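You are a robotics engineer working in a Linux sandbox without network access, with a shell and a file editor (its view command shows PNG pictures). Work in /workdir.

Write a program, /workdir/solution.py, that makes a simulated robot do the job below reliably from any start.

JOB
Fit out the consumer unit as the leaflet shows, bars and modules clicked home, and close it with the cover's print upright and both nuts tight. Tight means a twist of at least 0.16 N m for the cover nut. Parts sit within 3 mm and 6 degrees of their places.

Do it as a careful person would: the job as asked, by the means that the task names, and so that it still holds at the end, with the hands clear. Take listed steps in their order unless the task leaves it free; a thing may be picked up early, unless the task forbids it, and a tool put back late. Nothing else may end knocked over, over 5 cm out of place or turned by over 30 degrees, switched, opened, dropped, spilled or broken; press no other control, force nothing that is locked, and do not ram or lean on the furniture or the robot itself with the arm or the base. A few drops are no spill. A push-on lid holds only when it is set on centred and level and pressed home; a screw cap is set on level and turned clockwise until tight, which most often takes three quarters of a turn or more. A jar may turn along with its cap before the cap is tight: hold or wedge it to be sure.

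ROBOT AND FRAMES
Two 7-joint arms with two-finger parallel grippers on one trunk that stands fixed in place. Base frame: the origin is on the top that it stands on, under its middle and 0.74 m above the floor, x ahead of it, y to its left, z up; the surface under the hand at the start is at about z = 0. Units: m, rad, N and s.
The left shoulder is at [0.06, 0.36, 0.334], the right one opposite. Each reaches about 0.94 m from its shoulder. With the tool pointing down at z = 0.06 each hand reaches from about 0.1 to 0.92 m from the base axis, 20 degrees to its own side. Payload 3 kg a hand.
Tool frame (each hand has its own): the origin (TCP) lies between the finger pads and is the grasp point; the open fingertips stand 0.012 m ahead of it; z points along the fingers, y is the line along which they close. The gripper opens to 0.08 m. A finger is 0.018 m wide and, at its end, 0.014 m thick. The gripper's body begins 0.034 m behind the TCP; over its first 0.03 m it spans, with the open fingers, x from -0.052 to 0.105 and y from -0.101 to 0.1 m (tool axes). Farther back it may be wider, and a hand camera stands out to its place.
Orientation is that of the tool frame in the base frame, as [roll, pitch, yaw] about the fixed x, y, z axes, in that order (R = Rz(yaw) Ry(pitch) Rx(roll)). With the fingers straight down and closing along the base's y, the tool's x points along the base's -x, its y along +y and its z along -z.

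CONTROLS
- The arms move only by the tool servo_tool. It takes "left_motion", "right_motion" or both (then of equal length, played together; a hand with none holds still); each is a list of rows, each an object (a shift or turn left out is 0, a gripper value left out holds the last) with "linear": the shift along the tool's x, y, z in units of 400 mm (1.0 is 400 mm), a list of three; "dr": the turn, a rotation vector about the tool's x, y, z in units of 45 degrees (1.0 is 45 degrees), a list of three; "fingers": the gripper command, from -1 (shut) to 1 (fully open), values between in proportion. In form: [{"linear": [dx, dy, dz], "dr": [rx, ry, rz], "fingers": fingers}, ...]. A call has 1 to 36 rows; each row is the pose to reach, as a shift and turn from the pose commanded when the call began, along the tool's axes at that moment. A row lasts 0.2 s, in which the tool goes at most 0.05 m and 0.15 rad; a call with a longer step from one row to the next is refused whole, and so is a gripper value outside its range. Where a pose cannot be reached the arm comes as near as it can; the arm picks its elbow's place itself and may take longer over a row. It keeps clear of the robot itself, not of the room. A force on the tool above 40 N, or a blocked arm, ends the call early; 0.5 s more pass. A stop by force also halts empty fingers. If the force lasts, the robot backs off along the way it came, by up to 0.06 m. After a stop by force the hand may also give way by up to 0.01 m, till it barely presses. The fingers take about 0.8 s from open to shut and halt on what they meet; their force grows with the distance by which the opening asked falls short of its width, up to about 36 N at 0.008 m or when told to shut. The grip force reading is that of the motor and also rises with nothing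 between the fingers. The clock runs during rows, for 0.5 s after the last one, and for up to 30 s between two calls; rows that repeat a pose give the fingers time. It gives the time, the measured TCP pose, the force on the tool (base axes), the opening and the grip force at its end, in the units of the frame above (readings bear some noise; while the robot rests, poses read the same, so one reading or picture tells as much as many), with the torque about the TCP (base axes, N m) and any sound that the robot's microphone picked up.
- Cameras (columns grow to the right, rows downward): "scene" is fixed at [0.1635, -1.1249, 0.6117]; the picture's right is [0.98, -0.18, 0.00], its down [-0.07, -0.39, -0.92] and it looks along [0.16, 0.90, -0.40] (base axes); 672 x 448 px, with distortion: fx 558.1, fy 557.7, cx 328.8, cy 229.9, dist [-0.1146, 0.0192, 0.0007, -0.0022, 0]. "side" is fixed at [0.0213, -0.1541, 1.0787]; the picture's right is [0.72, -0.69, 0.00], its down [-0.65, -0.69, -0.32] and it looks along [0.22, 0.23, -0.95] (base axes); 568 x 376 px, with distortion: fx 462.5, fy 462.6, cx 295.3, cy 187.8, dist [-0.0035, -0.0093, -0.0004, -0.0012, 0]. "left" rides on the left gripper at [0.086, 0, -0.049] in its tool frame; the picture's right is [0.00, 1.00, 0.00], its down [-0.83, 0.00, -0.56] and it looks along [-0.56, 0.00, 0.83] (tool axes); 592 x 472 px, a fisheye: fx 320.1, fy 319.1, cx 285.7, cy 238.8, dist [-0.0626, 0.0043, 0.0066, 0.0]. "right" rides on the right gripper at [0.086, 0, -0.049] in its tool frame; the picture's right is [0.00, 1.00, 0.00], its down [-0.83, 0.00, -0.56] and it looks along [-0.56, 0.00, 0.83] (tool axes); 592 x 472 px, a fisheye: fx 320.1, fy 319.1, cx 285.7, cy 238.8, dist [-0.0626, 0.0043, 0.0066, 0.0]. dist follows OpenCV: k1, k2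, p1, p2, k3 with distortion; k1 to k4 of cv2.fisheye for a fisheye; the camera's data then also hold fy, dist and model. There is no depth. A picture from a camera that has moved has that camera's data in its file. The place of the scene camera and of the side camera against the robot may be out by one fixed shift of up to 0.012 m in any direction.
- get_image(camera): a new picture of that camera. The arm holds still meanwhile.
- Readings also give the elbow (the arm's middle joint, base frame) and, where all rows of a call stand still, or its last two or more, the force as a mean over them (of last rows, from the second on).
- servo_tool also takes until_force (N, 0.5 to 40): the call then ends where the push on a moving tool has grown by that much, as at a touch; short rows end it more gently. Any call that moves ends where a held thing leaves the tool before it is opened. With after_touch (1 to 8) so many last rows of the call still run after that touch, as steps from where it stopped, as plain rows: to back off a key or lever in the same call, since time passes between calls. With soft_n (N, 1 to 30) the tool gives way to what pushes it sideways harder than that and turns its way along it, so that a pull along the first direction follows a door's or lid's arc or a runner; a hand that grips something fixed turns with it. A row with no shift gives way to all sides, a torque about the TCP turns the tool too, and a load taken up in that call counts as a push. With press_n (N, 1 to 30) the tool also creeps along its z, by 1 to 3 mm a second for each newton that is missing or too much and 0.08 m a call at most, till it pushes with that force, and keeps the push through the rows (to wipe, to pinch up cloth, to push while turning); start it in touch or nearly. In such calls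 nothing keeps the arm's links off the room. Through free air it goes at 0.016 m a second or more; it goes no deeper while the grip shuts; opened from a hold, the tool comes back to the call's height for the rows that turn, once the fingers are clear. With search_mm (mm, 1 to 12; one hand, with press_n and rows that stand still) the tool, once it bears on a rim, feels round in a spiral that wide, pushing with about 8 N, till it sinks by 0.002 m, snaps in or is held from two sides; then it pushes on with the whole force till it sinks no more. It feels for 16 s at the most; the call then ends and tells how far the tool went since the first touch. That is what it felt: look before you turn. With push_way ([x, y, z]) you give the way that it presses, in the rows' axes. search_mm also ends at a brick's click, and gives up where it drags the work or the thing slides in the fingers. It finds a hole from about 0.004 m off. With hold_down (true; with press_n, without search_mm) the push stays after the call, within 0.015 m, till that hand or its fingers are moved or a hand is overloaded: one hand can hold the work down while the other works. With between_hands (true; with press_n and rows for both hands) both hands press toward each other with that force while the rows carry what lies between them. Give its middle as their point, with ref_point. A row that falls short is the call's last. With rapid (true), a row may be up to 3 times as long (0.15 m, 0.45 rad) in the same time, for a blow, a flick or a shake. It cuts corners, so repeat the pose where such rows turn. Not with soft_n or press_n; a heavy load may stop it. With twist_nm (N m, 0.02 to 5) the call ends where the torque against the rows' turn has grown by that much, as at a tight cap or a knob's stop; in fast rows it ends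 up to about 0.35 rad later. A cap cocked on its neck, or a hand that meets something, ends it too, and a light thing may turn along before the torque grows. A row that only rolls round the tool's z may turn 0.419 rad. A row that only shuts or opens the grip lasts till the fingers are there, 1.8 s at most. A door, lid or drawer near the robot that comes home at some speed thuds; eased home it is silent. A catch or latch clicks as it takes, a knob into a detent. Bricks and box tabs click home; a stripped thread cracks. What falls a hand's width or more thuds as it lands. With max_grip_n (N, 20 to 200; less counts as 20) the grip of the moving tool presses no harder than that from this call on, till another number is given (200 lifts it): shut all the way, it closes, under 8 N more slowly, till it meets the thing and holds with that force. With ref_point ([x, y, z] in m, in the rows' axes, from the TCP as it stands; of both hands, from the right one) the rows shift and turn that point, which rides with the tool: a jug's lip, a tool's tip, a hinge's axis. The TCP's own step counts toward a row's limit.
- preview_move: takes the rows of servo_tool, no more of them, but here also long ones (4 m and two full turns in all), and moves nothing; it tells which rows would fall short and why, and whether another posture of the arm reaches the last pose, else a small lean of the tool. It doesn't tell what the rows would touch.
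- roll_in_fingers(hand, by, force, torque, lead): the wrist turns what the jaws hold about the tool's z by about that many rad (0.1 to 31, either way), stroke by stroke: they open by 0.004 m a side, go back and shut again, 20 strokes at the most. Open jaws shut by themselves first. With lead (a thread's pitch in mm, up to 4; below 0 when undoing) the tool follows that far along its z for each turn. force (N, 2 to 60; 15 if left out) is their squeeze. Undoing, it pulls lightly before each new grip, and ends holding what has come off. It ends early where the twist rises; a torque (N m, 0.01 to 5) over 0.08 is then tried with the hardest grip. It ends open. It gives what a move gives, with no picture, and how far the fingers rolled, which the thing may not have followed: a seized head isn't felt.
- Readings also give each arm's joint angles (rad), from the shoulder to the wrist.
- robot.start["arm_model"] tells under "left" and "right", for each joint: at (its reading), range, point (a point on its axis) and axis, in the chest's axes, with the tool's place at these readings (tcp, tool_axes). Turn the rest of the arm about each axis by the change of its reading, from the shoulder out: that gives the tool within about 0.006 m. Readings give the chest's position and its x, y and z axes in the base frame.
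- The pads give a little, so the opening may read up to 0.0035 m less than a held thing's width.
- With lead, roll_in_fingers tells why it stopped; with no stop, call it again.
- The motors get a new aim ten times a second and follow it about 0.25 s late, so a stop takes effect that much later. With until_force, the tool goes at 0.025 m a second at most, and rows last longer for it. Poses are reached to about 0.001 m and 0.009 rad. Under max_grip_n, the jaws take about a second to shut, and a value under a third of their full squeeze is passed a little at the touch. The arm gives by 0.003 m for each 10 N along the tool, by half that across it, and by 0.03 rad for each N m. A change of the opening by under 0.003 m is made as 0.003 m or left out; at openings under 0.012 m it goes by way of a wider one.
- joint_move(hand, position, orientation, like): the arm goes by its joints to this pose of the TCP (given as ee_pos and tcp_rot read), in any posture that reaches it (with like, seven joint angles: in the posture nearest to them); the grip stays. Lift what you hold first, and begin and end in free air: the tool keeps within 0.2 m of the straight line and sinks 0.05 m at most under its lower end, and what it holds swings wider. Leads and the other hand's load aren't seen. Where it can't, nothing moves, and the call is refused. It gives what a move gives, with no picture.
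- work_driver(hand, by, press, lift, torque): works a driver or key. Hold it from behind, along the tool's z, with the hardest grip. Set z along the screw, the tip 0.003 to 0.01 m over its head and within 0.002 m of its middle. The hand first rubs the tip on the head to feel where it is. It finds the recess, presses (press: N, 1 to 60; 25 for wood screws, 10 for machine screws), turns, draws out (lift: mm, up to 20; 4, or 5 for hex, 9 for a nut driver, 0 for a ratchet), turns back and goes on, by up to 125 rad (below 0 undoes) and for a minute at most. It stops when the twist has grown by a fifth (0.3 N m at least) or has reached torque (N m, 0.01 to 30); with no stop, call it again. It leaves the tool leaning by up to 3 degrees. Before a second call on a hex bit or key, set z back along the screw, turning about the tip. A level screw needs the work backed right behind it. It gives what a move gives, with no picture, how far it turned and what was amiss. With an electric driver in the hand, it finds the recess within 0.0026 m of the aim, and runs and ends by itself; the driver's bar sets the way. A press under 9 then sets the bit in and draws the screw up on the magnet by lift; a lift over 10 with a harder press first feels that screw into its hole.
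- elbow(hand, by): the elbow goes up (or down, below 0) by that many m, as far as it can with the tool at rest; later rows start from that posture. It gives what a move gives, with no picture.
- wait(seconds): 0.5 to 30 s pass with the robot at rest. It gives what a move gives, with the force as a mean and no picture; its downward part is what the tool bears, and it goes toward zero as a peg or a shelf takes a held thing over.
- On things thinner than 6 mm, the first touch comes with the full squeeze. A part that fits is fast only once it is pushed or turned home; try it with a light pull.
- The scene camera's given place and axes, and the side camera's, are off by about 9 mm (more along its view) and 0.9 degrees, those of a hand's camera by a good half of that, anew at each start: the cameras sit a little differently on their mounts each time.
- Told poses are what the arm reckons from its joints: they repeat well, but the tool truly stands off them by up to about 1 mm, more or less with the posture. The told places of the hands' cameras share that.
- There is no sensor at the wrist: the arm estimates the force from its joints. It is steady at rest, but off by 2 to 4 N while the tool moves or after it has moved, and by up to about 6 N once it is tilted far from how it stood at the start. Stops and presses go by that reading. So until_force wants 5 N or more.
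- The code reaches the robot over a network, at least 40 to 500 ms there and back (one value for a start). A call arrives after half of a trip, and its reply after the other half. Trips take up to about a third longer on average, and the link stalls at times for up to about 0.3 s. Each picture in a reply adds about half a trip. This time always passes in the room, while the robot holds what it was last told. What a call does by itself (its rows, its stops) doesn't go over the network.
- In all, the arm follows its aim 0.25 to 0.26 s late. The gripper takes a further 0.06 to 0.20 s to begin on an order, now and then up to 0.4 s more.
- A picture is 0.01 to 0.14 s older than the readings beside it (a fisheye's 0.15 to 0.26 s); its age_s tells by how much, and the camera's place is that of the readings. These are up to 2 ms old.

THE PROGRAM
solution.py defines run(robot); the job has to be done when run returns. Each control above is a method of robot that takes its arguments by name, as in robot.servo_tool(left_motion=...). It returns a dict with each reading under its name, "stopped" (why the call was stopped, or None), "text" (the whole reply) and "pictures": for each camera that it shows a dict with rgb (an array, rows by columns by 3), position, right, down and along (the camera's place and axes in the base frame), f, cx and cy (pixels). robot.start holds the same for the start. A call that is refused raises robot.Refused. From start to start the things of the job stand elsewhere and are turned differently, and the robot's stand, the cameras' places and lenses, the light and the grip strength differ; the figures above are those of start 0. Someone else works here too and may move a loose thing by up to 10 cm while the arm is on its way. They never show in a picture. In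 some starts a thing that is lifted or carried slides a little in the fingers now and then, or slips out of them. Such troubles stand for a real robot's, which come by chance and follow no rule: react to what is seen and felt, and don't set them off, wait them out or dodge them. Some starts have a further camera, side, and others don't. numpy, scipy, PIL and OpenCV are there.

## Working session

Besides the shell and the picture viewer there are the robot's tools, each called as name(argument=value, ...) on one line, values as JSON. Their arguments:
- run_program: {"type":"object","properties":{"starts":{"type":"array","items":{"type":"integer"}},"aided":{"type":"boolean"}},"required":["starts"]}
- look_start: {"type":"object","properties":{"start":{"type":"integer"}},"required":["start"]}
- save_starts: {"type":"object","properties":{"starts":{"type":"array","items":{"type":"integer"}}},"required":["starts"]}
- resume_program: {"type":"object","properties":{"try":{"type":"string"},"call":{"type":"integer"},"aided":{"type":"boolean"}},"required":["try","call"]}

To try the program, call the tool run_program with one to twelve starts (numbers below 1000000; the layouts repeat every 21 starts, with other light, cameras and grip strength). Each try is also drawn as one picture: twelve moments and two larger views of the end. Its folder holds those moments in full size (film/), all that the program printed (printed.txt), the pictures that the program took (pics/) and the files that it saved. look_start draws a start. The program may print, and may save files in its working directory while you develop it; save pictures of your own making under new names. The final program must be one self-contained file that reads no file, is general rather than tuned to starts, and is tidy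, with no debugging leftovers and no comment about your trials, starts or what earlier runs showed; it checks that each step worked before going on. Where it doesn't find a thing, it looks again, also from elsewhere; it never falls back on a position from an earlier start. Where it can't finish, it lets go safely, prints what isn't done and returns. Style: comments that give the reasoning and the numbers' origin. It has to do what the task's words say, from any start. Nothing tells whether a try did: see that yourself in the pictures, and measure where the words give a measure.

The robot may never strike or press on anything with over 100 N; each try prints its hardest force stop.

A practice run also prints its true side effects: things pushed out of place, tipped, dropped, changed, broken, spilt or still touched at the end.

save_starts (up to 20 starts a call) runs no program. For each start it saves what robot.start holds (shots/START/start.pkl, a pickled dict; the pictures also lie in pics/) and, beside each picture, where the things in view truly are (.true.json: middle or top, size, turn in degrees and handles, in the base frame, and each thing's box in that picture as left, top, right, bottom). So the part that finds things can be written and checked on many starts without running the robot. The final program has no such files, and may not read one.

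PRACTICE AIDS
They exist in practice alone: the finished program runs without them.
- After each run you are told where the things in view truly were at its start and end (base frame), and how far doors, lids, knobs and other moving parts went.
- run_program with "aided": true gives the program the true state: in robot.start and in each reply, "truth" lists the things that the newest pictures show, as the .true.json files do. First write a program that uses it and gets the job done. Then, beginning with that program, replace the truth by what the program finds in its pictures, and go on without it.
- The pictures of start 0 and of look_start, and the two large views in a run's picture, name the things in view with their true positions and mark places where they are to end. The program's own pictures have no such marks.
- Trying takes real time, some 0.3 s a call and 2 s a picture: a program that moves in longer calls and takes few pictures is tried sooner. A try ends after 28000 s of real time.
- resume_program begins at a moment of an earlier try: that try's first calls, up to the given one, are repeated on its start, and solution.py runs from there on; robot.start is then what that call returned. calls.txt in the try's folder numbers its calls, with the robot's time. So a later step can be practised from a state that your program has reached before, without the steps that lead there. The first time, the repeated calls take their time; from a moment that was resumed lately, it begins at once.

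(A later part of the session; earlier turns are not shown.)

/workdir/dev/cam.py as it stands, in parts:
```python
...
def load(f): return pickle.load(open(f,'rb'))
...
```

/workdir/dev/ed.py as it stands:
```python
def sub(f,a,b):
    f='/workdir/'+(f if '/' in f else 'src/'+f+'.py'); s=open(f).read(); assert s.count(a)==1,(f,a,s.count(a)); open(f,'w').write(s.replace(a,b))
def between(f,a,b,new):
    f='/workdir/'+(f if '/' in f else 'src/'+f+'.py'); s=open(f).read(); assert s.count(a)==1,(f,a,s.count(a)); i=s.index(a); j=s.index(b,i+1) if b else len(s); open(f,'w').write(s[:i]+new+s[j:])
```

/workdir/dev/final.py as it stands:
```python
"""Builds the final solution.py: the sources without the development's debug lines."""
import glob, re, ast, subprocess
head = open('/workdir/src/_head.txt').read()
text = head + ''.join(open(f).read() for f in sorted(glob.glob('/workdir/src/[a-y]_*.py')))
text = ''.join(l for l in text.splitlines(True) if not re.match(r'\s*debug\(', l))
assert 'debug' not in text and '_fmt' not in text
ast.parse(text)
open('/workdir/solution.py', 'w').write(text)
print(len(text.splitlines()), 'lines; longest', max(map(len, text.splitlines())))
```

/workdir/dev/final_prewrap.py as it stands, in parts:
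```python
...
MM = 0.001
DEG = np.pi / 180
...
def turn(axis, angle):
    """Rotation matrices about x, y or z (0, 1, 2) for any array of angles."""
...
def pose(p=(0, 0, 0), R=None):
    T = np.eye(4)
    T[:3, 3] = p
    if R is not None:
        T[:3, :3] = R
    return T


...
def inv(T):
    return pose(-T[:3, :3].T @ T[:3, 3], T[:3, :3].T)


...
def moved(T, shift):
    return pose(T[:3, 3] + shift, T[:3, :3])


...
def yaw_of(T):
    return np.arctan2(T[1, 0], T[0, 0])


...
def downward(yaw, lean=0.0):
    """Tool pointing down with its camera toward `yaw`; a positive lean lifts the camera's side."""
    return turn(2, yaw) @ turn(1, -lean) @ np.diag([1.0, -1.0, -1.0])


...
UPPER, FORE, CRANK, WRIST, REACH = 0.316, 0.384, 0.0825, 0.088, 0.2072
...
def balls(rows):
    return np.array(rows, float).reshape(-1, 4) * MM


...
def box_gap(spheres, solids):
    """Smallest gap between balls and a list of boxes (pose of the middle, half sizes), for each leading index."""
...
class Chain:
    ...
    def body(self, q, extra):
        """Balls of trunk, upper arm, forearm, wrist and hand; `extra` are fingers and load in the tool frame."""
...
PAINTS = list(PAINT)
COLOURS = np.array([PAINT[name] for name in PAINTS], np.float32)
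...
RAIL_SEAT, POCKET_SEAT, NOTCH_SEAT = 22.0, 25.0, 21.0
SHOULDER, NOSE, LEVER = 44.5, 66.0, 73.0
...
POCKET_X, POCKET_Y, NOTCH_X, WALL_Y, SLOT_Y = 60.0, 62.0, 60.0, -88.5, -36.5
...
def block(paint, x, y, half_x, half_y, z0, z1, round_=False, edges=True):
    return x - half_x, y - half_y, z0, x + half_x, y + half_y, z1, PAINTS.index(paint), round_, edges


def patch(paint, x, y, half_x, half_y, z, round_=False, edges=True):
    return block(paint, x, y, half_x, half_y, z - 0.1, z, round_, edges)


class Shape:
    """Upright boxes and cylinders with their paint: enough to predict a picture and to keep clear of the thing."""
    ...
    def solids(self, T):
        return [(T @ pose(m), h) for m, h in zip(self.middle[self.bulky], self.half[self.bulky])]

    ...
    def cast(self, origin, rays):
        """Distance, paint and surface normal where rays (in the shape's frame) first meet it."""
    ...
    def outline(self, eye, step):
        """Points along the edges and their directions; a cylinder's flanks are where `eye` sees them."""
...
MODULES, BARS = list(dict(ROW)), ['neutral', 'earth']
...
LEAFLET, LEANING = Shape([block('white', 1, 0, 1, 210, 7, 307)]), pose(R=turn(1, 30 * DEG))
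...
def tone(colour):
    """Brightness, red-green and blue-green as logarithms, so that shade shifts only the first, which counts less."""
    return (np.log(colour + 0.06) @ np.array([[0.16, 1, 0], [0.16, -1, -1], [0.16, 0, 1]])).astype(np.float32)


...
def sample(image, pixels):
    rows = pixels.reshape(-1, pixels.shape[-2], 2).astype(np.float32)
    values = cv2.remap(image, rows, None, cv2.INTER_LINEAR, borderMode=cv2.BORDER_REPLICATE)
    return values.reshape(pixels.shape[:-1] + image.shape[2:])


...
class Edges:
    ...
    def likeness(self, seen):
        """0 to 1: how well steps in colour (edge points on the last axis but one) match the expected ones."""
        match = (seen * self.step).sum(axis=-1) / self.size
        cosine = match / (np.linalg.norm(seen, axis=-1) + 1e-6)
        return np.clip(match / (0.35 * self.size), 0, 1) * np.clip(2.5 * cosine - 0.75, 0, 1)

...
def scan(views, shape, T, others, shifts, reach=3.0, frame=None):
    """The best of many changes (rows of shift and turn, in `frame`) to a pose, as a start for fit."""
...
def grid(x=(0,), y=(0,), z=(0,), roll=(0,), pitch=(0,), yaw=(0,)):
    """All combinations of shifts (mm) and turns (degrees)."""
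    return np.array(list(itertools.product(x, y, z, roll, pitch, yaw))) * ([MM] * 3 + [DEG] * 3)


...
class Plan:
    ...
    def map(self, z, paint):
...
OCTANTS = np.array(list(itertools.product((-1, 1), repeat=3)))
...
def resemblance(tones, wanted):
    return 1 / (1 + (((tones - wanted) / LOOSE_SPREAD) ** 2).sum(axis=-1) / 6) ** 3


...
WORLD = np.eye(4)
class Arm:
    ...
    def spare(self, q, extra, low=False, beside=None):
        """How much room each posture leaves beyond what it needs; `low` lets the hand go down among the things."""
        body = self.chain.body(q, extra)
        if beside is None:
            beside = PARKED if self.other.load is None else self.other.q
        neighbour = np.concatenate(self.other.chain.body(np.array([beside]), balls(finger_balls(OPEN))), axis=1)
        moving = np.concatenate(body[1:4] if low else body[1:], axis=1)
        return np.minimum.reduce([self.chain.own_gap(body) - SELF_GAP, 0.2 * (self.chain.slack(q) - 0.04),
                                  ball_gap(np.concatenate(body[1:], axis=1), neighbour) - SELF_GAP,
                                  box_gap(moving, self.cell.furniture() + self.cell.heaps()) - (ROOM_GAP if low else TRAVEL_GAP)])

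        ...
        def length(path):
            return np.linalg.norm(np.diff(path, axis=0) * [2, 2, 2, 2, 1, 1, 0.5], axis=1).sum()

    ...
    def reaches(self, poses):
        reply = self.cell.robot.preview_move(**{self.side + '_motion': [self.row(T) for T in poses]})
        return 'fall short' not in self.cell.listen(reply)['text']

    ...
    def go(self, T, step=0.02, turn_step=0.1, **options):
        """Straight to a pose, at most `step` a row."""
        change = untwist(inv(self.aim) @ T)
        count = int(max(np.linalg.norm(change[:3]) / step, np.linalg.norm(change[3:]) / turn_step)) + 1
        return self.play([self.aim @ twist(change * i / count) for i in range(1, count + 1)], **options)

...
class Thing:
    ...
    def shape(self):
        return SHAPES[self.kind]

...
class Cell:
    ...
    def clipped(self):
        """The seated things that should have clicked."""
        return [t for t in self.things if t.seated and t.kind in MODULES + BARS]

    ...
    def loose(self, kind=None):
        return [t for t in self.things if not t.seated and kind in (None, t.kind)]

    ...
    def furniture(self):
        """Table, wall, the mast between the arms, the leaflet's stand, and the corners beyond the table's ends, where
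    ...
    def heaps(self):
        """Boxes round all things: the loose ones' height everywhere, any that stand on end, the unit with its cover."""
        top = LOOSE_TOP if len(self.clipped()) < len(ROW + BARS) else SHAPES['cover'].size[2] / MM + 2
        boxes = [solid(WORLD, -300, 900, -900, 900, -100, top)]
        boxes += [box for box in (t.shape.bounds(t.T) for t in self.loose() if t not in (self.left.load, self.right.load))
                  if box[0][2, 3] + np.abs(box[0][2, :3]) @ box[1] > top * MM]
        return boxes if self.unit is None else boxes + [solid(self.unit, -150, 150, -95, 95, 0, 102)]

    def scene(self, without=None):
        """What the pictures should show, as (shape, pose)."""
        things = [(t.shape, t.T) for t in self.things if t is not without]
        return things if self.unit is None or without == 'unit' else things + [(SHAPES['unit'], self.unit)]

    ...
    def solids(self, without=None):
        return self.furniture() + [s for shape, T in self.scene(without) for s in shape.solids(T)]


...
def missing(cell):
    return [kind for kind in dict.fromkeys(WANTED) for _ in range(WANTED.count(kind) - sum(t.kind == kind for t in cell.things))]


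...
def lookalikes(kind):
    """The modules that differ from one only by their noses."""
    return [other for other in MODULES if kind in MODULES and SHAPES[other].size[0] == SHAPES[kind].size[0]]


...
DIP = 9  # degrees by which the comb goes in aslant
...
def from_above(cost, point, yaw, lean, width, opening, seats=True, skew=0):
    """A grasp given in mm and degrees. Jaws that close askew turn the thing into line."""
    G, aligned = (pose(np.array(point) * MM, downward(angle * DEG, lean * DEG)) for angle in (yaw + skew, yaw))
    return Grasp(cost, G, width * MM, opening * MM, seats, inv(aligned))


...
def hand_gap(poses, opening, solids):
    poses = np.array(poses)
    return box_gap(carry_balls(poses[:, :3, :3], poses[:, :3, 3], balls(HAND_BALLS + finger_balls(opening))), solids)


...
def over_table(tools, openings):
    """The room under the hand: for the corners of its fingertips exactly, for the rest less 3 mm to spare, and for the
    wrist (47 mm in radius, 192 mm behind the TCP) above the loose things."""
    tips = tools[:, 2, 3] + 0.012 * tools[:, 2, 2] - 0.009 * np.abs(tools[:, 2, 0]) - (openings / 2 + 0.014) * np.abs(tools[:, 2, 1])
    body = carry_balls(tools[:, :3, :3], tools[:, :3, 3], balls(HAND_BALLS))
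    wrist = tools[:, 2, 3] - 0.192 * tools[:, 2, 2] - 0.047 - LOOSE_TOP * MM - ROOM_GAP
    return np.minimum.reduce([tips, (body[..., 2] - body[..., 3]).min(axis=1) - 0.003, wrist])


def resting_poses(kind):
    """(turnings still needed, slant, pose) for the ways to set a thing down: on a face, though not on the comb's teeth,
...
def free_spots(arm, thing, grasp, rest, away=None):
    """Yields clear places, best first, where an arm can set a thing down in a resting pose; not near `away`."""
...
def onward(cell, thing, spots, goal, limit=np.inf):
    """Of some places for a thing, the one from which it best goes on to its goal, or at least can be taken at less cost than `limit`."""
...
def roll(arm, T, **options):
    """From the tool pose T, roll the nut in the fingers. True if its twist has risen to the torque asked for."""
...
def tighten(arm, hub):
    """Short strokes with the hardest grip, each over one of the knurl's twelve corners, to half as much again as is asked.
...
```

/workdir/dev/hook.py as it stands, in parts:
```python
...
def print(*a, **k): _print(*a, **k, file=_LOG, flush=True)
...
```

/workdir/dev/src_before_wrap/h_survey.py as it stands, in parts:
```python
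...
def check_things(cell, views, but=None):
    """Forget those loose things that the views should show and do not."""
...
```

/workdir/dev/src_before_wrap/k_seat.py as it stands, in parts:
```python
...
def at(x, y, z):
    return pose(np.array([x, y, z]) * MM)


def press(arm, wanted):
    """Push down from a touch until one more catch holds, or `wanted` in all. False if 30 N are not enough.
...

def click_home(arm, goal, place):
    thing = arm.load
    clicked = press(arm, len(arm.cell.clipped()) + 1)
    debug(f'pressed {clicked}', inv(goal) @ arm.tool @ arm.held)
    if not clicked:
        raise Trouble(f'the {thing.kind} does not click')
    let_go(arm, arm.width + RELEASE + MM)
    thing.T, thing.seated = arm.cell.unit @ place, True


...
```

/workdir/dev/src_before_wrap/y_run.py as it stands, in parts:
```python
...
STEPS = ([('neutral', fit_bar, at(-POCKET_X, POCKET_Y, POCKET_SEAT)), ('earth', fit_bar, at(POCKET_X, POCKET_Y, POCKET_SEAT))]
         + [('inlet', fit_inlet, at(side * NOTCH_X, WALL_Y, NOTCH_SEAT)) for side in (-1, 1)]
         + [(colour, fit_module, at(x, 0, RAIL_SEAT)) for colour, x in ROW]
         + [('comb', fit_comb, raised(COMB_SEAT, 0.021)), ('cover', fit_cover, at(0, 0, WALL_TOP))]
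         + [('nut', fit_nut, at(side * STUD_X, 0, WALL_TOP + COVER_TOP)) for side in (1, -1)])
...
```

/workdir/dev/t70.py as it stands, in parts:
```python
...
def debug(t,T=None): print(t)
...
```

```bash
cd /workdir; cat > dev/wrap.py <<'E'
"""Breaks lines over LIMIT columns inside their brackets, aligned with the opening bracket; the AST must stay the same."""
import glob, io, tokenize, ast
LIMIT=125
def once(src):
    lines=src.split('\n'); stack=[]; cands={}
    toks=list(tokenize.generate_tokens(io.StringIO(src).readline)); infs=0
    for k,t in enumerate(toks):
        name=tokenize.tok_name[t.type]
        if name=='FSTRING_START': infs+=1
        if name=='FSTRING_END': infs-=1
        if infs: continue
        r,c=t.start
        if stack and k and toks[k-1].end[0]==r and t.type not in (tokenize.COMMENT,tokenize.NL):
            prev=toks[k-1]
            pen=None
            if t.string=='for' : pen=-1.2
            elif t.string=='if': pen=-0.6
            elif t.string in('else','and','or'): pen=0
            elif prev.string==',': pen=0
            elif t.string in '+-/*@' and t.string and lines[r-1][c-1]==' ' and lines[r-1][t.end[1]]==' ': pen=0.8
            if pen is not None: cands.setdefault(r,[]).append((len(stack)*1.5+pen,c,stack[-1]))
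        if t.type==tokenize.OP and t.string in '([{': stack.append(c+1)
        if t.type==tokenize.OP and t.string in ')]}': stack.pop()
    for r,l in enumerate(lines,1):
        if len(l)>LIMIT and not l.strip().startswith('debug('):
            ok=[(p,-c,i) for p,c,i in cands.get(r,[]) if len(l[:c].rstrip())<=LIMIT and i+len(l)-c<=LIMIT and c>i+8]
            if ok and l.count('(')+l.count('[')+l.count('{')<=l.count(')')+l.count(']')+l.count('}'):
                p,c,i=min(ok); c=-c
                if p<=2.5:
                    lines[r-1:r]=[l[:c].rstrip(),' '*i+l[c:]]
                    print(lines[r-1]);print(lines[r])
                    return '\n'.join(lines)
    return None
for f in sorted(glob.glob('/workdir/src/[a-y]_*.py')):
    s0=s=open(f).read()
    while (n:=once(s)): s=n
    assert ast.dump(ast.parse(s))==ast.dump(ast.parse(s0))
    open(f,'w').write(s)
E
python3 dev/wrap.py; echo ------; for f in src/*.py; do awk -v f=$f 'length>125 && $0 !~ /^ *debug\(/ {print f":"NR":"$0}' $f; done
```

```text
            for x, y, z,
            r in ((7.5, 12.5, 10.5, 1.5), (2.5, 7, 5.5, 7), (2.5, 7, -2, 7.5), (2.5, 11, -13, 8.5), (2.5, 16, -26, 10))]
            q4 = np.arctan2(CRANK, UPPER) + np.arctan2(CRANK, FORE) + np.arccos(((v * v).sum(1) - a * a - b * b)
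                                                                                / (2 * a * b))
         'knurl': (1.35, 0.87, 0.22), 'bore': (0.22, 0.14, 0.04), 'wood': (1.0, 0.84, 0.57), 'board': (1.0, 0.93, 0.78),
         'hidden': (0, 0, 0)}
    depth, paint, facing_up = np.full(len(rays), np.inf), np.full(len(rays),
                                                                  PAINTS.index('hidden')), np.zeros((len(rays), 1))
        return self.likeness(sample(tones, pixels + reach * self.across)
                             - sample(tones, pixels - reach * self.across)).mean(axis=1)
        self.valid = (sample(view.clear, pixels) * view.shows(pixels)
                      * (paint.reshape(u.shape) != PAINTS.index('hidden'))).astype(np.float32)
        self.known = cv2.morphologyEx(resemblance(self.tones, expected.reshape(image.shape)), cv2.MORPH_CLOSE,
                                      np.ones((3, 3)))
            like = np.maximum(0.75 - 3.3 * self.known, 0) if paint is None else resemblance(self.tones,
                                                                                            tone(0.8 * COLOURS[paint]))
            along = (looks[self.count:, :, 0] * (du * du - dv * dv) + looks[self.count:, :, 1] * 2 * du * dv) / (du * du + dv
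                                                                                                                 * dv + 0.05)
                depth[near] = np.minimum(depth[near],
                                         shape.cast(apply(inv(T), tops[near]), np.tile(-T[2, :3], (near.sum(), 1)))[0])
    for keep, young, step in ((250, 12, 4), (120, 16, 3), (80, 20, 3), (50, 30, 2), (25, 40, 1.5), (12, 60, 1), (6, 80, 0.7),
                              (3, 1, 0.7)):
            if support > (0.5 if kind == 'nut' else 0.55) and all(np.linalg.norm((T - t.T)[:3, 3]) > 0.013
                                                                  for t in cell.loose()):
    return [kind for kind in dict.fromkeys(WANTED)
            for _ in range(WANTED.count(kind) - sum(t.kind == kind for t in cell.things))]
    T = scan(views, LEAFLET, foot @ LEANING, cell.scene(), grid(range(-45, 46, 5), range(-100, 101, 5), yaw=range(-9, 10)),
             4, foot)
    return {None} | {p for shape in map(SHAPES.get, kinds)
                     for p in shape.paint[shape.bulky & (shape.half.max(axis=1) > 0.2 * shape.size.max())]}
    for kind in dict.fromkeys(missing(cell)
                              + [t.kind for t in cell.things if t.fallen and set(lookalikes(t.kind)) & set(missing(cell))]):
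        near = [T for T in [t.T for t in hints if t.kind == kind] + [cell.goals[kind]]
                if np.linalg.norm(T[:3, 3] - middle) < half]
            found += [from_above(cost, (0, 0, 4.5 + drop), yaw, lean, 14, 28),
                      from_above(cost + 20, (0, 0, 15.5 + drop), yaw, lean, 8, 22)]
            found += [from_above(cost, (0, 0, 10.5 + drop), yaw + swing, lean, 19.5, 34, lean == 0)
                      for swing in range(0, 180, 30)]
            room = np.minimum(box_gap(points, solids[1:]),
                              np.linalg.norm(points[..., None, :2] - bases, axis=-1).min(axis=(1, 2)) - 0.075)
                merit = min(np.linalg.norm(sides - bases, axis=-1).min(), 0.15) + 0.5 * min(room[-1],
                                                                                            0.03) - 0.0005 * len(path)
        faces = [1 - shape.cast(starts + s * frame[:, 1], np.tile(-s * frame[:, 1], (len(starts), 1)))[0].reshape(x.shape)
                 for s in (1, -1)]
    tips = tools[:, 2, 3] + 0.012 * tools[:, 2, 2] - 0.009 * np.abs(tools[:, 2, 0]) - (openings / 2
                                                                                       + 0.014) * np.abs(tools[:, 2, 1])
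        options += [(total, i, left, rest)
                    for total, i in zip(totals[fits], usable[fits]) if np.isfinite(total) and left <= most]
    if hand_gap([T, near], grasp.opening,
                arm.cell.solids(without=thing)).min() < 0.0005 or not arm.reaches([above, near, T]):
    slid = scan([view], thing.shape, T, others,
                grid(x=np.arange(-9, 9.1, 1.5), z=np.arange(-6, 12.1, 1.5), pitch=range(-16, 17, 4)), 3, arm.tool)
    slid, slid_support = fit([view], thing.shape, T, others, (0.003, 0.0005, 0.003, 0.005, 0.04, 0.005), (4, 3, 2, 1.5),
                             arm.tool, slid)
        if inside < min(np.linalg.norm(outline[:, :2], axis=1).max(), 0.08) or box_gap(balls([(x / MM, y / MM, 10, 18)]),
                                                                                       near[1:]) < 0:
        spots = (S for S in itertools.islice(spots, 0, 60, 3)
                 if not left or turning_plan(cell, thing, laid_flat(thing.shape, S), left - 1, 2))
        spots = free_spots(choice.arm, mover, choice.grasp, resting_poses(mover.kind)[0][2], None
                           if mover is thing else thing)
        spot = onward(cell, thing, list(itertools.islice(spots, 12)), goal,
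                      choice.cost - 10) if mover is thing else next(spots, None)
        if arm.cell.clicks >= wanted or push[2] > 30 or arm.go(moved(arm.aim, np.r_[0.15 * MM * push[:2], step]),
                                                               step=0.003):
    ways = [(access(arm, cell.unit @ P, opening, cell.solids(), np.zeros((1, 4)), -0.002, True), P)
            for P in (T, T @ flat(0, 0, np.pi))]
    goal = unit @ hover @ at(0.5 * end + (0, 1.3, -1.3)[arm.load.tries % 3], 0,
                             0) @ far @ pose(R=turn(1, -end * DIP * DEG)) @ inv(far)
    weave = [(0, 7), (0, 5.5), (0, 4.5), (1, 4.2), (1.8, 4), (0.6, 3.7), (-0.6, 3.4), (-1.8, 3), (-0.6, 2.6), (0, 2), (0, 1),
             (0, 0)]
            if (roll(arm, pose(hub, downward(yaw_of(arm.tool))), by=6.3, lead=1, torque=0.08)
                or turns > 6) and tighten(arm, hub):
------
src/c_model.py:154:    return Shape([block(colour, 0, 0, 43, 7, 0, 14), patch(shaded, 0, 0, 43, 7, 14.05, edges=False), block('brass', 0, 0, 40, 4, 14, 22)])
src/e_search.py:39:        self.grain = np.dstack([(gy * gy - gx * gx).sum(-1), -2 * (gx * gy).sum(-1)]) / ((gx * gx + gy * gy).sum(-1)[..., None] + 0.005)
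src/e_search.py:85:        self.visible = np.array([shape.cast(self.points + self.middle + o, -np.tile(o, (len(self.points), 1)) / 3 ** 0.5)[0] > 3 ** 0.5 - 2 * MM
src/e_search.py:150:    p = ground.points.reshape(-1, 3)[dice.choice(odds.size, count, p=odds.ravel() / odds.sum())] + dice.normal(size=(count, 3)) * size / 8
src/f_arm.py:53:                                  box_gap(moving, self.cell.furniture() + self.cell.heaps()) - (ROOM_GAP if low else TRAVEL_GAP)])
src/f_arm.py:181:        """Gently down toward a pose till something bears. Friction in the joints can feign that, but hardly twice at one height."""
src/g_cell.py:14:    """Which of the FACES a shape at T lies on, flat on the table or in the comb's holder; None if it leans or lies higher."""
src/g_cell.py:113:        return self.scene() + [(Shape(bases), WORLD)] + [(Shape([block('hidden', 0, 0, *half[:2] / MM, -half[2] / MM, half[2] / MM)]), T)
src/i_grasp.py:37:                found.append(from_above(cost + 5, (np.sign(aside) * (8 + 9 * wide), 0, SHOULDER + 2 + drop), yaw, lean, 45, 58, False))
src/i_grasp.py:49:                          from_above(cost + 15 + 1.5 * abs(skew), (0, 0, 12 + drop), yaw + 90, lean, 30.4, 46, False, 0.6 * skew)]
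src/i_turn.py:19:        places = np.array(list(itertools.product(*(np.r_[-np.arange(3, h + 10, 3), np.arange(0, h + 10, 3)] for h in half[[0, 2]]))))
src/j_handle.py:173:    """Of some places for a thing, the one from which it best goes on to its goal, or at least can be taken at less cost than `limit`."""
src/k_seat.py:60:    """Bring the load to 5 mm above its guides, which start `entry` above its place. Returns that place as seen from there."""
src/k_seat.py:123:    """The pocket's rim is 3 mm high and leaves 1 mm all round. The camera tells a bar's place least well along its length."""
src/y_run.py:5:STEPS = ([('neutral', fit_bar, at(-POCKET_X, POCKET_Y, POCKET_SEAT)), ('earth', fit_bar, at(POCKET_X, POCKET_Y, POCKET_SEAT))]
```

```bash
cd /workdir; python3 - <<'E'
import re
def rs(f,a,b):
    """replace, ignoring how whitespace is laid out"""
    p='/workdir/src/'+f+'.py'; s=open(p).read()
    pat=r'\s+'.join(map(re.escape,a.split())); m=list(re.finditer(pat,s)); assert len(m)==1,(f,a,len(m))
    open(p,'w').write(s[:m[0].start()]+b+s[m[0].end():])
rs('b_kin',"""return [(edge * x, side * (opening / MM / 2 + y), z, r) for side in (-1, 1) for edge in (-1, 1) for x, y, z, r in ((7.5, 12.5, 10.5, 1.5), (2.5, 7, 5.5, 7), (2.5, 7, -2, 7.5), (2.5, 11, -13, 8.5), (2.5, 16, -26, 10))]""",
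"""rows = (7.5, 12.5, 10.5, 1.5), (2.5, 7, 5.5, 7), (2.5, 7, -2, 7.5), (2.5, 11, -13, 8.5), (2.5, 16, -26, 10)
    return [(edge * x, side * (opening / MM / 2 + y), z, r) for side in (-1, 1) for edge in (-1, 1) for x, y, z, r in rows]""")
rs('b_kin',"q4 = np.arctan2(CRANK, UPPER) + np.arctan2(CRANK, FORE) + np.arccos(((v * v).sum(1) - a * a - b * b) / (2 * a * b))",
"""bend = np.arccos(((v * v).sum(1) - a * a - b * b) / (2 * a * b))
            q4 = np.arctan2(CRANK, UPPER) + np.arctan2(CRANK, FORE) + bend""")
rs('c_model',"'wood': (1.0, 0.84, 0.57), 'board': (1.0, 0.93, 0.78), 'hidden': (0, 0, 0)}","'wood': (1.0, 0.84, 0.57),\n         'board': (1.0, 0.93, 0.78), 'hidden': (0, 0, 0)}")
rs('c_model',"patch(shaded, 0, 0, 43, 7, 14.05, edges=False), block('brass'","patch(shaded, 0, 0, 43, 7, 14.05, edges=False),\n                  block('brass'")
rs('d_vision',"depth, paint, facing_up = np.full(len(rays), np.inf), np.full(len(rays), PAINTS.index('hidden')), np.zeros((len(rays), 1))",
"depth, paint = np.full(len(rays), np.inf), np.full(len(rays), PAINTS.index('hidden'))\n    facing_up = np.zeros((len(rays), 1))")
rs('d_vision',"return self.likeness(sample(tones, pixels + reach * self.across) - sample(tones, pixels - reach * self.across)).mean(axis=1)",
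"seen = sample(tones, pixels + reach * self.across) - sample(tones, pixels - reach * self.across)\n        return self.likeness(seen).mean(axis=1)")
rs('e_search',"like = np.maximum(0.75 - 3.3 * self.known, 0) if paint is None else resemblance(self.tones, tone(0.8 * COLOURS[paint]))",
"if paint is None:\n                like = np.maximum(0.75 - 3.3 * self.known, 0)\n            else:\n                like = resemblance(self.tones, tone(0.8 * COLOURS[paint]))")
rs('e_search',"self.known = cv2.morphologyEx(resemblance(self.tones, expected.reshape(image.shape)), cv2.MORPH_CLOSE, np.ones((3, 3)))",
"like = resemblance(self.tones, expected.reshape(image.shape))\n        self.known = cv2.morphologyEx(like, cv2.MORPH_CLOSE, np.ones((3, 3)))")
rs('e_search',"along = (looks[self.count:, :, 0] * (du * du - dv * dv) + looks[self.count:, :, 1] * 2 * du * dv) / (du * du + dv * dv + 0.05)",
"grain = looks[self.count:]\n            along = (grain[..., 0] * (du * du - dv * dv) + grain[..., 1] * 2 * du * dv) / (du * du + dv * dv + 0.05)")
rs('e_search',"self.grain = np.dstack([(gy * gy - gx * gx).sum(-1), -2 * (gx * gy).sum(-1)]) / ((gx * gx + gy * gy).sum(-1)[..., None] + 0.005)",
"strength = (gx * gx + gy * gy).sum(-1)[..., None] + 0.005\n        self.grain = np.dstack([(gy * gy - gx * gx).sum(-1), -2 * (gx * gy).sum(-1)]) / strength")
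rs('e_search',"self.visible = np.array([shape.cast(self.points + self.middle + o, -np.tile(o, (len(self.points), 1)) / 3 ** 0.5)[0] > 3 ** 0.5 - 2 * MM for o in OCTANTS], np.float32)",
"free = [shape.cast(self.points + self.middle + o, -np.tile(o, (len(self.points), 1)) / 3 ** 0.5)[0] for o in OCTANTS]\n        self.visible = (np.array(free) > 3 ** 0.5 - 2 * MM).astype(np.float32)")
rs('e_search',"p=odds.ravel() / odds.sum())] + dice.normal(size=(count, 3)) * size / 8","p=odds.ravel() / odds.sum())]\n    p += dice.normal(size=(count, 3)) * size / 8")
rs('e_search',"(50, 30, 2), (25, 40, 1.5), (12, 60, 1), (6, 80, 0.7), (3, 1, 0.7)):","(50, 30, 2),\n                              (25, 40, 1.5), (12, 60, 1), (6, 80, 0.7), (3, 1, 0.7)):")
rs('f_arm',"""moving = np.concatenate(body[1:4] if low else body[1:], axis=1)""","""moving = np.concatenate(body[1:4] if low else body[1:], axis=1)
        room = self.cell.furniture() + self.cell.heaps()""")
rs('f_arm',"box_gap(moving, self.cell.furniture() + self.cell.heaps())","box_gap(moving, room)")
rs('f_arm',"Friction in the joints can feign that, but hardly twice at one height.","Friction can feign that, but hardly twice at one height.")
rs('g_cell',"flat on the table or in the comb's holder; None if it leans or lies higher.","on the table or in the comb's holder; None if it leans or lies higher.")
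rs('g_cell',"return self.scene() + [(Shape(bases), WORLD)] + [(Shape([block('hidden', 0, 0, *half[:2] / MM, -half[2] / MM, half[2] / MM)]), T) for T, half in self.furniture()[1:5]]",
"""boxes = [(Shape([block('hidden', 0, 0, *half[:2] / MM, -half[2] / MM, half[2] / MM)]), T)
                 for T, half in self.furniture()[1:5]]
        return self.scene() + [(Shape(bases), WORLD)] + boxes""")
rs('h_survey',"if support > (0.5 if kind == 'nut' else 0.55) and all(np.linalg.norm((T - t.T)[:3, 3]) > 0.013 for t in cell.loose()):",
"alone = all(np.linalg.norm((T - t.T)[:3, 3]) > 0.013 for t in cell.loose())\n            if support > (0.5 if kind == 'nut' else 0.55) and alone:")
rs('h_survey',"T = scan(views, LEAFLET, foot @ LEANING, cell.scene(), grid(range(-45, 46, 5), range(-100, 101, 5), yaw=range(-9, 10)), 4, foot)",
"shifts = grid(range(-45, 46, 5), range(-100, 101, 5), yaw=range(-9, 10))\n    T = scan(views, LEAFLET, foot @ LEANING, cell.scene(), shifts, 4, foot)")
rs('h_survey',"for kind in dict.fromkeys(missing(cell) + [t.kind for t in cell.things if t.fallen and set(lookalikes(t.kind)) & set(missing(cell))]):",
"doubtful = [t.kind for t in cell.things if t.fallen and set(lookalikes(t.kind)) & set(missing(cell))]\n    for kind in dict.fromkeys(missing(cell) + doubtful):")
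rs('i_grasp',"merit = min(np.linalg.norm(sides - bases, axis=-1).min(), 0.15) + 0.5 * min(room[-1], 0.03) - 0.0005 * len(path)",
"from_bases = np.linalg.norm(sides - bases, axis=-1).min()\n                merit = min(from_bases, 0.15) + 0.5 * min(room[-1], 0.03) - 0.0005 * len(path)")
rs('i_grasp',"found.append(from_above(cost + 5, (np.sign(aside) * (8 + 9 * wide), 0, SHOULDER + 2 + drop), yaw, lean, 45, 58, False))",
"x = np.sign(aside) * (8 + 9 * wide)\n                found.append(from_above(cost + 5, (x, 0, SHOULDER + 2 + drop), yaw, lean, 45, 58, False))")
rs('i_grasp',"yaw + 90, lean, 30.4, 46, False, 0.6 * skew)]","yaw + 90, lean, 30.4, 46,\n                                     False, 0.6 * skew)]")
rs('i_turn',"places = np.array(list(itertools.product(*(np.r_[-np.arange(3, h + 10, 3), np.arange(0, h + 10, 3)] for h in half[[0, 2]]))))",
"ticks = (np.r_[-np.arange(3, h + 10, 3), np.arange(0, h + 10, 3)] for h in half[[0, 2]])\n        places = np.array(list(itertools.product(*ticks)))")
rs('i_turn',"tips = tools[:, 2, 3] + 0.012 * tools[:, 2, 2] - 0.009 * np.abs(tools[:, 2, 0]) - (openings / 2 + 0.014) * np.abs(tools[:, 2, 1])",
"x, y, z, height = tools[:, 2].T\n    tips = height + 0.012 * z - 0.009 * np.abs(x) - (openings / 2 + 0.014) * np.abs(y)")
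rs('i_turn',"wrist = tools[:, 2, 3] - 0.192 * tools[:, 2, 2] - 0.047","wrist = height - 0.192 * z - 0.047")
rs('j_handle',"if hand_gap([T, near], grasp.opening, arm.cell.solids(without=thing)).min() < 0.0005 or not arm.reaches([above, near, T]):",
"room = hand_gap([T, near], grasp.opening, arm.cell.solids(without=thing)).min()\n    if room < 0.0005 or not arm.reaches([above, near, T]):")
rs('j_handle',"slid = scan([view], thing.shape, T, others, grid(x=np.arange(-9, 9.1, 1.5), z=np.arange(-6, 12.1, 1.5), pitch=range(-16, 17, 4)), 3, arm.tool)",
"slides = grid(x=np.arange(-9, 9.1, 1.5), z=np.arange(-6, 12.1, 1.5), pitch=range(-16, 17, 4))\n    slid = scan([view], thing.shape, T, others, slides, 3, arm.tool)")
rs('j_handle',"0.005, 0.04, 0.005), (4, 3, 2, 1.5), arm.tool, slid)","0.005, 0.04, 0.005),\n                             (4, 3, 2, 1.5), arm.tool, slid)")
rs('j_handle',"if inside < min(np.linalg.norm(outline[:, :2], axis=1).max(), 0.08) or box_gap(balls([(x / MM, y / MM, 10, 18)]), near[1:]) < 0:",
"if inside < border or box_gap(balls([(x / MM, y / MM, 10, 18)]), near[1:]) < 0:")
rs('j_handle',"spots = [] for x, y in itertools.product","spots, border = [], min(np.linalg.norm(outline[:, :2], axis=1).max(), 0.08)\n    for x, y in itertools.product")
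rs('j_handle',"spots = free_spots(choice.arm, mover, choice.grasp, resting_poses(mover.kind)[0][2], None if mover is thing else thing) spot = onward(cell, thing, list(itertools.islice(spots, 12)), goal, choice.cost - 10) if mover is thing else next(spots, None)",
"""upright = resting_poses(mover.kind)[0][2]
        if mover is thing:
            spots = itertools.islice(free_spots(choice.arm, mover, choice.grasp, upright), 12)
            spot = onward(cell, thing, list(spots), goal, choice.cost - 10)
        else:
            spot = next(free_spots(choice.arm, mover, choice.grasp, upright, away=thing), None)""")
rs('k_seat',"if arm.cell.clicks >= wanted or push[2] > 30 or arm.go(moved(arm.aim, np.r_[0.15 * MM * push[:2], step]), step=0.003):",
"deeper = moved(arm.aim, np.r_[0.15 * MM * push[:2], step])\n        if arm.cell.clicks >= wanted or push[2] > 30 or arm.go(deeper, step=0.003):")
rs('k_seat',"Bring the load to 5 mm above its guides, which start `entry` above its place. Returns that place as seen from there.","Bring the load to 5 mm above its guides, which start `entry` above its place. Returns that place as now seen.")
rs('k_seat',"The camera tells a bar's place least well along its length.","The camera places a bar least well along its length.")
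rs('k_seat',"""def click_home(arm, goal, place): thing = arm.load clicked = press(arm, len(arm.cell.clipped()) + 1) debug(f'pressed {clicked}', inv(goal) @ arm.tool @ arm.held) if not clicked:""",
"""def click_home(arm, place):
    thing = arm.load
    if not press(arm, len(arm.cell.clipped()) + 1):""")
p='/workdir/src/k_seat.py'; s=open(p).read().replace('click_home(arm, goal, place)','click_home(arm, place)'); open(p,'w').write(s)
rs('l_close',"goal = unit @ hover @ at(0.5 * end + (0, 1.3, -1.3)[arm.load.tries % 3], 0, 0) @ far @ pose(R=turn(1, -end * DIP * DEG)) @ inv(far)",
"along = 0.5 * end + (0, 1.3, -1.3)[arm.load.tries % 3]\n    goal = unit @ hover @ at(along, 0, 0) @ far @ pose(R=turn(1, -end * DIP * DEG)) @ inv(far)")
rs('l_close',"(0.6, 3.7), (-0.6, 3.4), (-1.8, 3), (-0.6, 2.6), (0, 2), (0, 1), (0, 0)]","(0.6, 3.7),\n             (-0.6, 3.4), (-1.8, 3), (-0.6, 2.6), (0, 2), (0, 1), (0, 0)]")
rs('l_close',"if (roll(arm, pose(hub, downward(yaw_of(arm.tool))), by=6.3, lead=1, torque=0.08) or turns > 6) and tighten(arm, hub):",
"down = roll(arm, pose(hub, downward(yaw_of(arm.tool))), by=6.3, lead=1, torque=0.08)\n            if (down or turns > 6) and tighten(arm, hub):")
rs('y_run',"STEPS = ([('neutral', fit_bar, at(-POCKET_X, POCKET_Y, POCKET_SEAT)), ('earth', fit_bar, at(POCKET_X, POCKET_Y, POCKET_SEAT))]",
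"STEPS = ([(bar, fit_bar, at(side * POCKET_X, POCKET_Y, POCKET_SEAT)) for bar, side in zip(BARS, (-1, 1))]")
E
python3 dev/final.py; python3 dev/lint.py
python3 - <<'E'
import ast,difflib
a=ast.unparse(ast.parse(open('/workdir/dev/final_prewrap.py').read())).splitlines(); b=ast.unparse(ast.parse(open('/workdir/solution.py').read())).splitlines()
print(sum(l[0] in '+-' for l in difflib.unified_diff(a,b,n=0)))
E
cat dev/cases.py | head -30; cat dev/t71.py; cat dev/t50.py; cat dev/rv.py
```

```text
2485 lines; longest 137
unused def run
unused local candidates score
never called run
1994 137 """Of some places for a thing, the one from which it best goes on to i
109
"""All recorded close examinations: run, view numbers, logged results."""
import re,glob,pickle
def cases():
    out=[]
    for f in sorted(glob.glob('/workdir/runs/0*/log.txt')):
        L=open(f).read().splitlines(); run=f[:-8]
        for i,l in enumerate(L):
            if 'examine' in l and re.match(r'\s*v\d',l) or (re.match(r'\s*v\d+\s+v\d+',l) and 'check' in l and any('examine' in m and not re.match(r'\s*v\d',m) for m in L[i+1:i+3]) and not any('suspects' in m for m in L[i+1:i+2])):
                ns=[int(x) for x in re.findall(r'v(\d+)',l)][-5:]
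                res=[]
                for j,m in enumerate(L[i:i+12]):
                    if j and (re.match(r'\s*v\d',m) or not ('examine' in m or 'check' in m)): break
                    if 'examine' in m: res.append(m[m.index('examine')+8:])
                out.append((run,ns,res))
    return out
if __name__=='__main__':
    for k,(run,ns,res) in enumerate(cases()):
        if 'nut' in res[0] or float(res[0].split()[1])<1.15: print(k,run[-11:],ns[0],len(ns),' | '.join(re.sub(r' +',' ',r) for r in res[:2]))
    print(k)
"""examine() on all recorded cases against the truth."""
exec(open('/workdir/dev/rv.py').read())
from cases import cases
import multiprocessing as mp
cv2.setNumThreads(1)
SKIP=set(range(11,21))|set(range(24,37))-{25}|{45,46,47,93,94,95,97,98,99,100,101,102,112,113,114}
def one(k):
    run,ns,res=cases()[k]
    try:
        c=cell_at(run,ns[-1]); views=[RV(run,n) for n in ns]
    except Exception as e: return None
    A=sum(np.eye(3)-np.outer(v.told[:3,2],v.told[:3,2]) for v in views); m=np.linalg.solve(A,sum((np.eye(3)-np.outer(v.told[:3,2],v.told[:3,2]))@v.told[:3,3] for v in views))
    half=0.18 if np.linalg.norm(m[:2]-c.unit[:2,3])<0.01 else 0.1
    kinds=[r.split()[0] for r in res]; out=[]
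    globals()['missing']=lambda cell: list(dict.fromkeys(kinds))
    globals()['debug']=lambda t,T=None: out.append(t) if t.startswith('examine') else None
    check_things(c,views); t0=time.process_time()
    ok=examine(c,views,m,half,[])
    best=max(out,key=lambda t: float(t.split()[2]))[8:]
    kind=best.split()[0]; p=np.array(best.split('[')[1].split(']')[0].split(),float)
    known=[apply(t.T,t.shape.centre) for t in c.things[:len(c.things)-ok]]
    tr=[t for v in views for t in (v.d['truth'] or []) if kind_of(t['name']) in kinds and min(np.linalg.norm(np.array(t['centre'])-q) for q in known)>0.008 and np.linalg.norm(np.array(t['centre'])[:2]-m[:2])<half]
    t=min(tr,key=lambda t: np.linalg.norm(t['centre']-p),default=None)
    err=t and np.linalg.norm(t['centre']-p)*1000
    tag='nut?' if kind=='nut' else ('ok' if ok and t and err<5 else 'none' if not ok and not t else 'MISS' if not ok else 'WRONG')
    return f"{k} {tag} {' '.join(best.split())} was {res[0].split()[1]} | {t and (kind_of(t['name']),t['centre'],t['tilt'],round(err))} {time.process_time()-t0:.0f}s"
if __name__=='__main__':
    ks=[int(a) for a in sys.argv[1:]] or [k for k in range(len(cases())) if k not in SKIP]
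    with mp.Pool(2) as P:
        for r in P.imap(one,ks):
            if r: print(r,flush=True)
# dry run of the fetch planning over layouts
exec(open("dev/rv.py").read())
def pick(choice, thing):
    a=choice.arm; a.load,a.held,a.width=thing,choice.grasp.held,choice.grasp.width; line.append(f'{thing.kind[:3]}:{a.side[0]}{choice.cost:.0f}'); return True
def put_down(arm, spot):
    arm.load.T=spot; arm.load=None; line.append(f'->({spot[0,3]:.2f},{spot[1,3]:.2f},{yaw_of(spot)/DEG:.0f})')
def find_again(c,k): pass
def tow(cell, bar, goal):
    pl=next(glide_plans(cell,bar,goal),None)
    if not pl: raise Trouble('no tow')
    bar.T=pl[-1][-1]; line.append(f'[tow {len(pl[-1])}]')
for s in map(int,sys.argv[1:]):
    L=LAY[s]; uy=[t for t in L if 'comb' in t['name']][0]['centre'][1]+0.27; U=flat(0.36,uy,-np.pi/2)
    c=fake_cell(U); c.things=[Thing(k,T) for k,T in truth_parts(L)]; c.things+=[Thing('holder',t.T) for t in c.things if t.kind=='comb']
    ps=[(0.477,uy-0.377),(0.585,uy-0.357)]; c.things+=[Thing('nut',flat(*p,0)) for p in ps]
    c.leaflet=flat(0.503,uy-0.015,(-1)**s*0.087)@LEANING; c.note_table(); line=[]; t0=time.time()
    c.things+=[]
    for i,(k,m,p) in enumerate(STEPS):
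        c.goals = {kind: c.unit @ place for kind, _, place in STEPS + STEPS[:i:-1] + [STEPS[i]]}
        if not c.loose(k): line.append(k+'?'); continue
        try: a=fetch(c,k); t=a.load; a.load=None
        except Trouble as e: line.append(f'FAIL {e}'); t=c.loose(k)[0]
        t.T=U@(COMB_SEAT if k=='comb' else p); t.seated=True
    print(s,' '.join(line),round(time.time()-t0),'s',flush=True)
exec(open("/workdir/dev/vis.py").read())
def RV(run,n,cal=None):
    d=load(f'{run}/v{n:03d}.pkl'); p=dict(d['pic'],rgb=cv2.imread(f'{run}/v{n:03d}.png')[...,::-1])
    m,w=cal[d['side']] if cal else (d['mount'],d['white'])
    v=View(p,d['tool'],d['opening'],m,w); v.d=d; return v
def R(k): return sorted(glob.glob(f'/workdir/runs/{k:03d}_*'))[0]
class FakeRobot:
    start=load('/workdir/shots/0/start.pkl')
def fake_cell(unit):
    c=Cell(FakeRobot()); c.unit=unit; return c
LAY=load('/workdir/dev/lay.pkl')
SURV={0:'runs/010_start0',**{s:f'runs/011_start{s}' for s in (1,3,4,5,6,7,8,9,10,12,17)}}
def survey_views(s):
    cal=load(SURV[s]+'/cal.pkl'); return cal['unit'],[RV(SURV[s],n,cal) for n in list(range(6,12))+list(range(17,23))]
def cell_at(run, n):
    d=load(f'{run}/v{n:03d}.pkl'); st=load(f'{run}/ck_survey.pkl')
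    class Rb: start=st['start']
    c=Cell(Rb()); c.unit,c.leaflet,c.table=d['unit'],d['leaflet'],st['table']
    for k,T,s in d['things']:
        t=Thing(k,T); t.seated=s; c.things.append(t)
    for a in c.arms: a.q=PARKED.copy()
    return c
def _fmt(T): return f'{(T[:3,3]*1000).round(1)} yaw {yaw_of(T)/DEG:.1f} tilt {np.arccos(min(1,abs(T[2,2])))/DEG:.1f}'
```

```bash
cd /workdir; python3 - <<'E'
exec(open('/workdir/dev/ed.py').read())
sub('j_handle','the one from which it best goes on to its goal, or at least can be taken at less cost than `limit`."""','the one from which it best goes on to its goal, or else one where it can be taken\n    at less cost than `limit`."""')
sub('dev/t71.py',"    check_things(c,views); t0","    c.goals={kind: c.unit @ place for kind,_,place in STEPS}\n    check_things(c,views); t0")
E
python3 dev/final.py; head -8 dev/vis.py; cd dev; timeout 400 python3 t71.py 0 1 2 3 50 60 70 80 2>&1 | cut -c1-200; cd ..; timeout 150 python3 dev/t50.py 3 7 2>&1 | tail -5 | cut -c1-400
```

```text
2486 lines; longest 125
import sys,pickle,glob,time; sys.path.insert(0,'/workdir/dev')
import os
for f in sorted(glob.glob('/workdir/src/[a-y]_*.py')): exec(compile(open(f).read(),f,'exec'))
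from sheet import sheet
def debug(*a): pass
def _fmt(T): return ''
np.set_printoptions(precision=4,suppress=True,linewidth=200)
def load(f): return pickle.load(open(f,'rb'))
0 ok green 1.61 0.92 [ 0.195 -0.543 0.009] [-1. -0. -0.01] was 1.63 | ('green', [0.195, -0.544, 0.009], 90, 1) 10s
1 ok green 1.47 0.94 [ 0.316 -0.276 0.033] [-0.78 0.62 0. ] was 1.47 | ('green', [0.316, -0.276, 0.032], 90, 1) 17s
2 ok green 1.73 0.97 [ 0.149 -0.151 0.009] [-1. -0. 0.] was 1.73 | ('green', [0.149, -0.15, 0.009], 90, 1) 14s
3 ok green 1.74 0.97 [0.2 0.149 0.009] [-1. 0.01 -0. ] was 1.74 | ('green', [0.2, 0.149, 0.009], 90, 0) 12s
50 none comb 0.31 0.24 [0.371 0.076 0.104] [-0.15 0.81 0.57] was 0.31 | None 24s
60 ok neutral 1.66 0.86 [0.238 0.21 0.007] [ 0.01 -1. 0.02] was 1.68 | ('neutral', [0.237, 0.209, 0.007], 90, 1) 11s
70 ok inlet 1.48 0.90 [0.2 0.005 0.015] [1. 0.01 0.01] was 1.48 | ('inlet', [0.2, 0.005, 0.016], 90, 1) 13s
80 none blue 0.14 0.18 [ 0.049 -0.026 0.043] [ 0.07 -0.05 -1. ] was 0.18 | None 12s
3 neu:r23 [tow 16] ear:r53 ->(0.17,0.20,-60) ear:r19 inl:l18 inl:r37 ->(0.20,0.15,-90) inl:r13 red:r16 yel:r12 pur:l24 blu:l15 blu:l37 ->(0.37,-0.30,-90) blu:l18 bla:l18 gre:l14 gre:r41 ->(0.27,-0.17,-90) gre:l15 ora:r13 bla:l19 blank? com:r20 cov:l14 nut:r9 nut:r11 37 s
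7 neu:r22 [tow 7] ear:r311 ->(0.19,0.14,-120) ear:r32 ->(0.15,0.15,-30) ear:l32 inl:r11 inl:l31 red:r16 yel:r14 pur:l60 ->(0.27,-0.27,-90) pur:l19 blu:l22 blu:l34 ->(0.27,-0.27,-90) blu:l19 bla:l34 ->(0.35,-0.17,-120) bla:r10 gre:l15 gre:r57 ->(0.30,-0.20,-60) gre:l15 ora:r14 bla:r14 blank? com:r20 cov:l14 nut:r9 nut:r11 57 s
```

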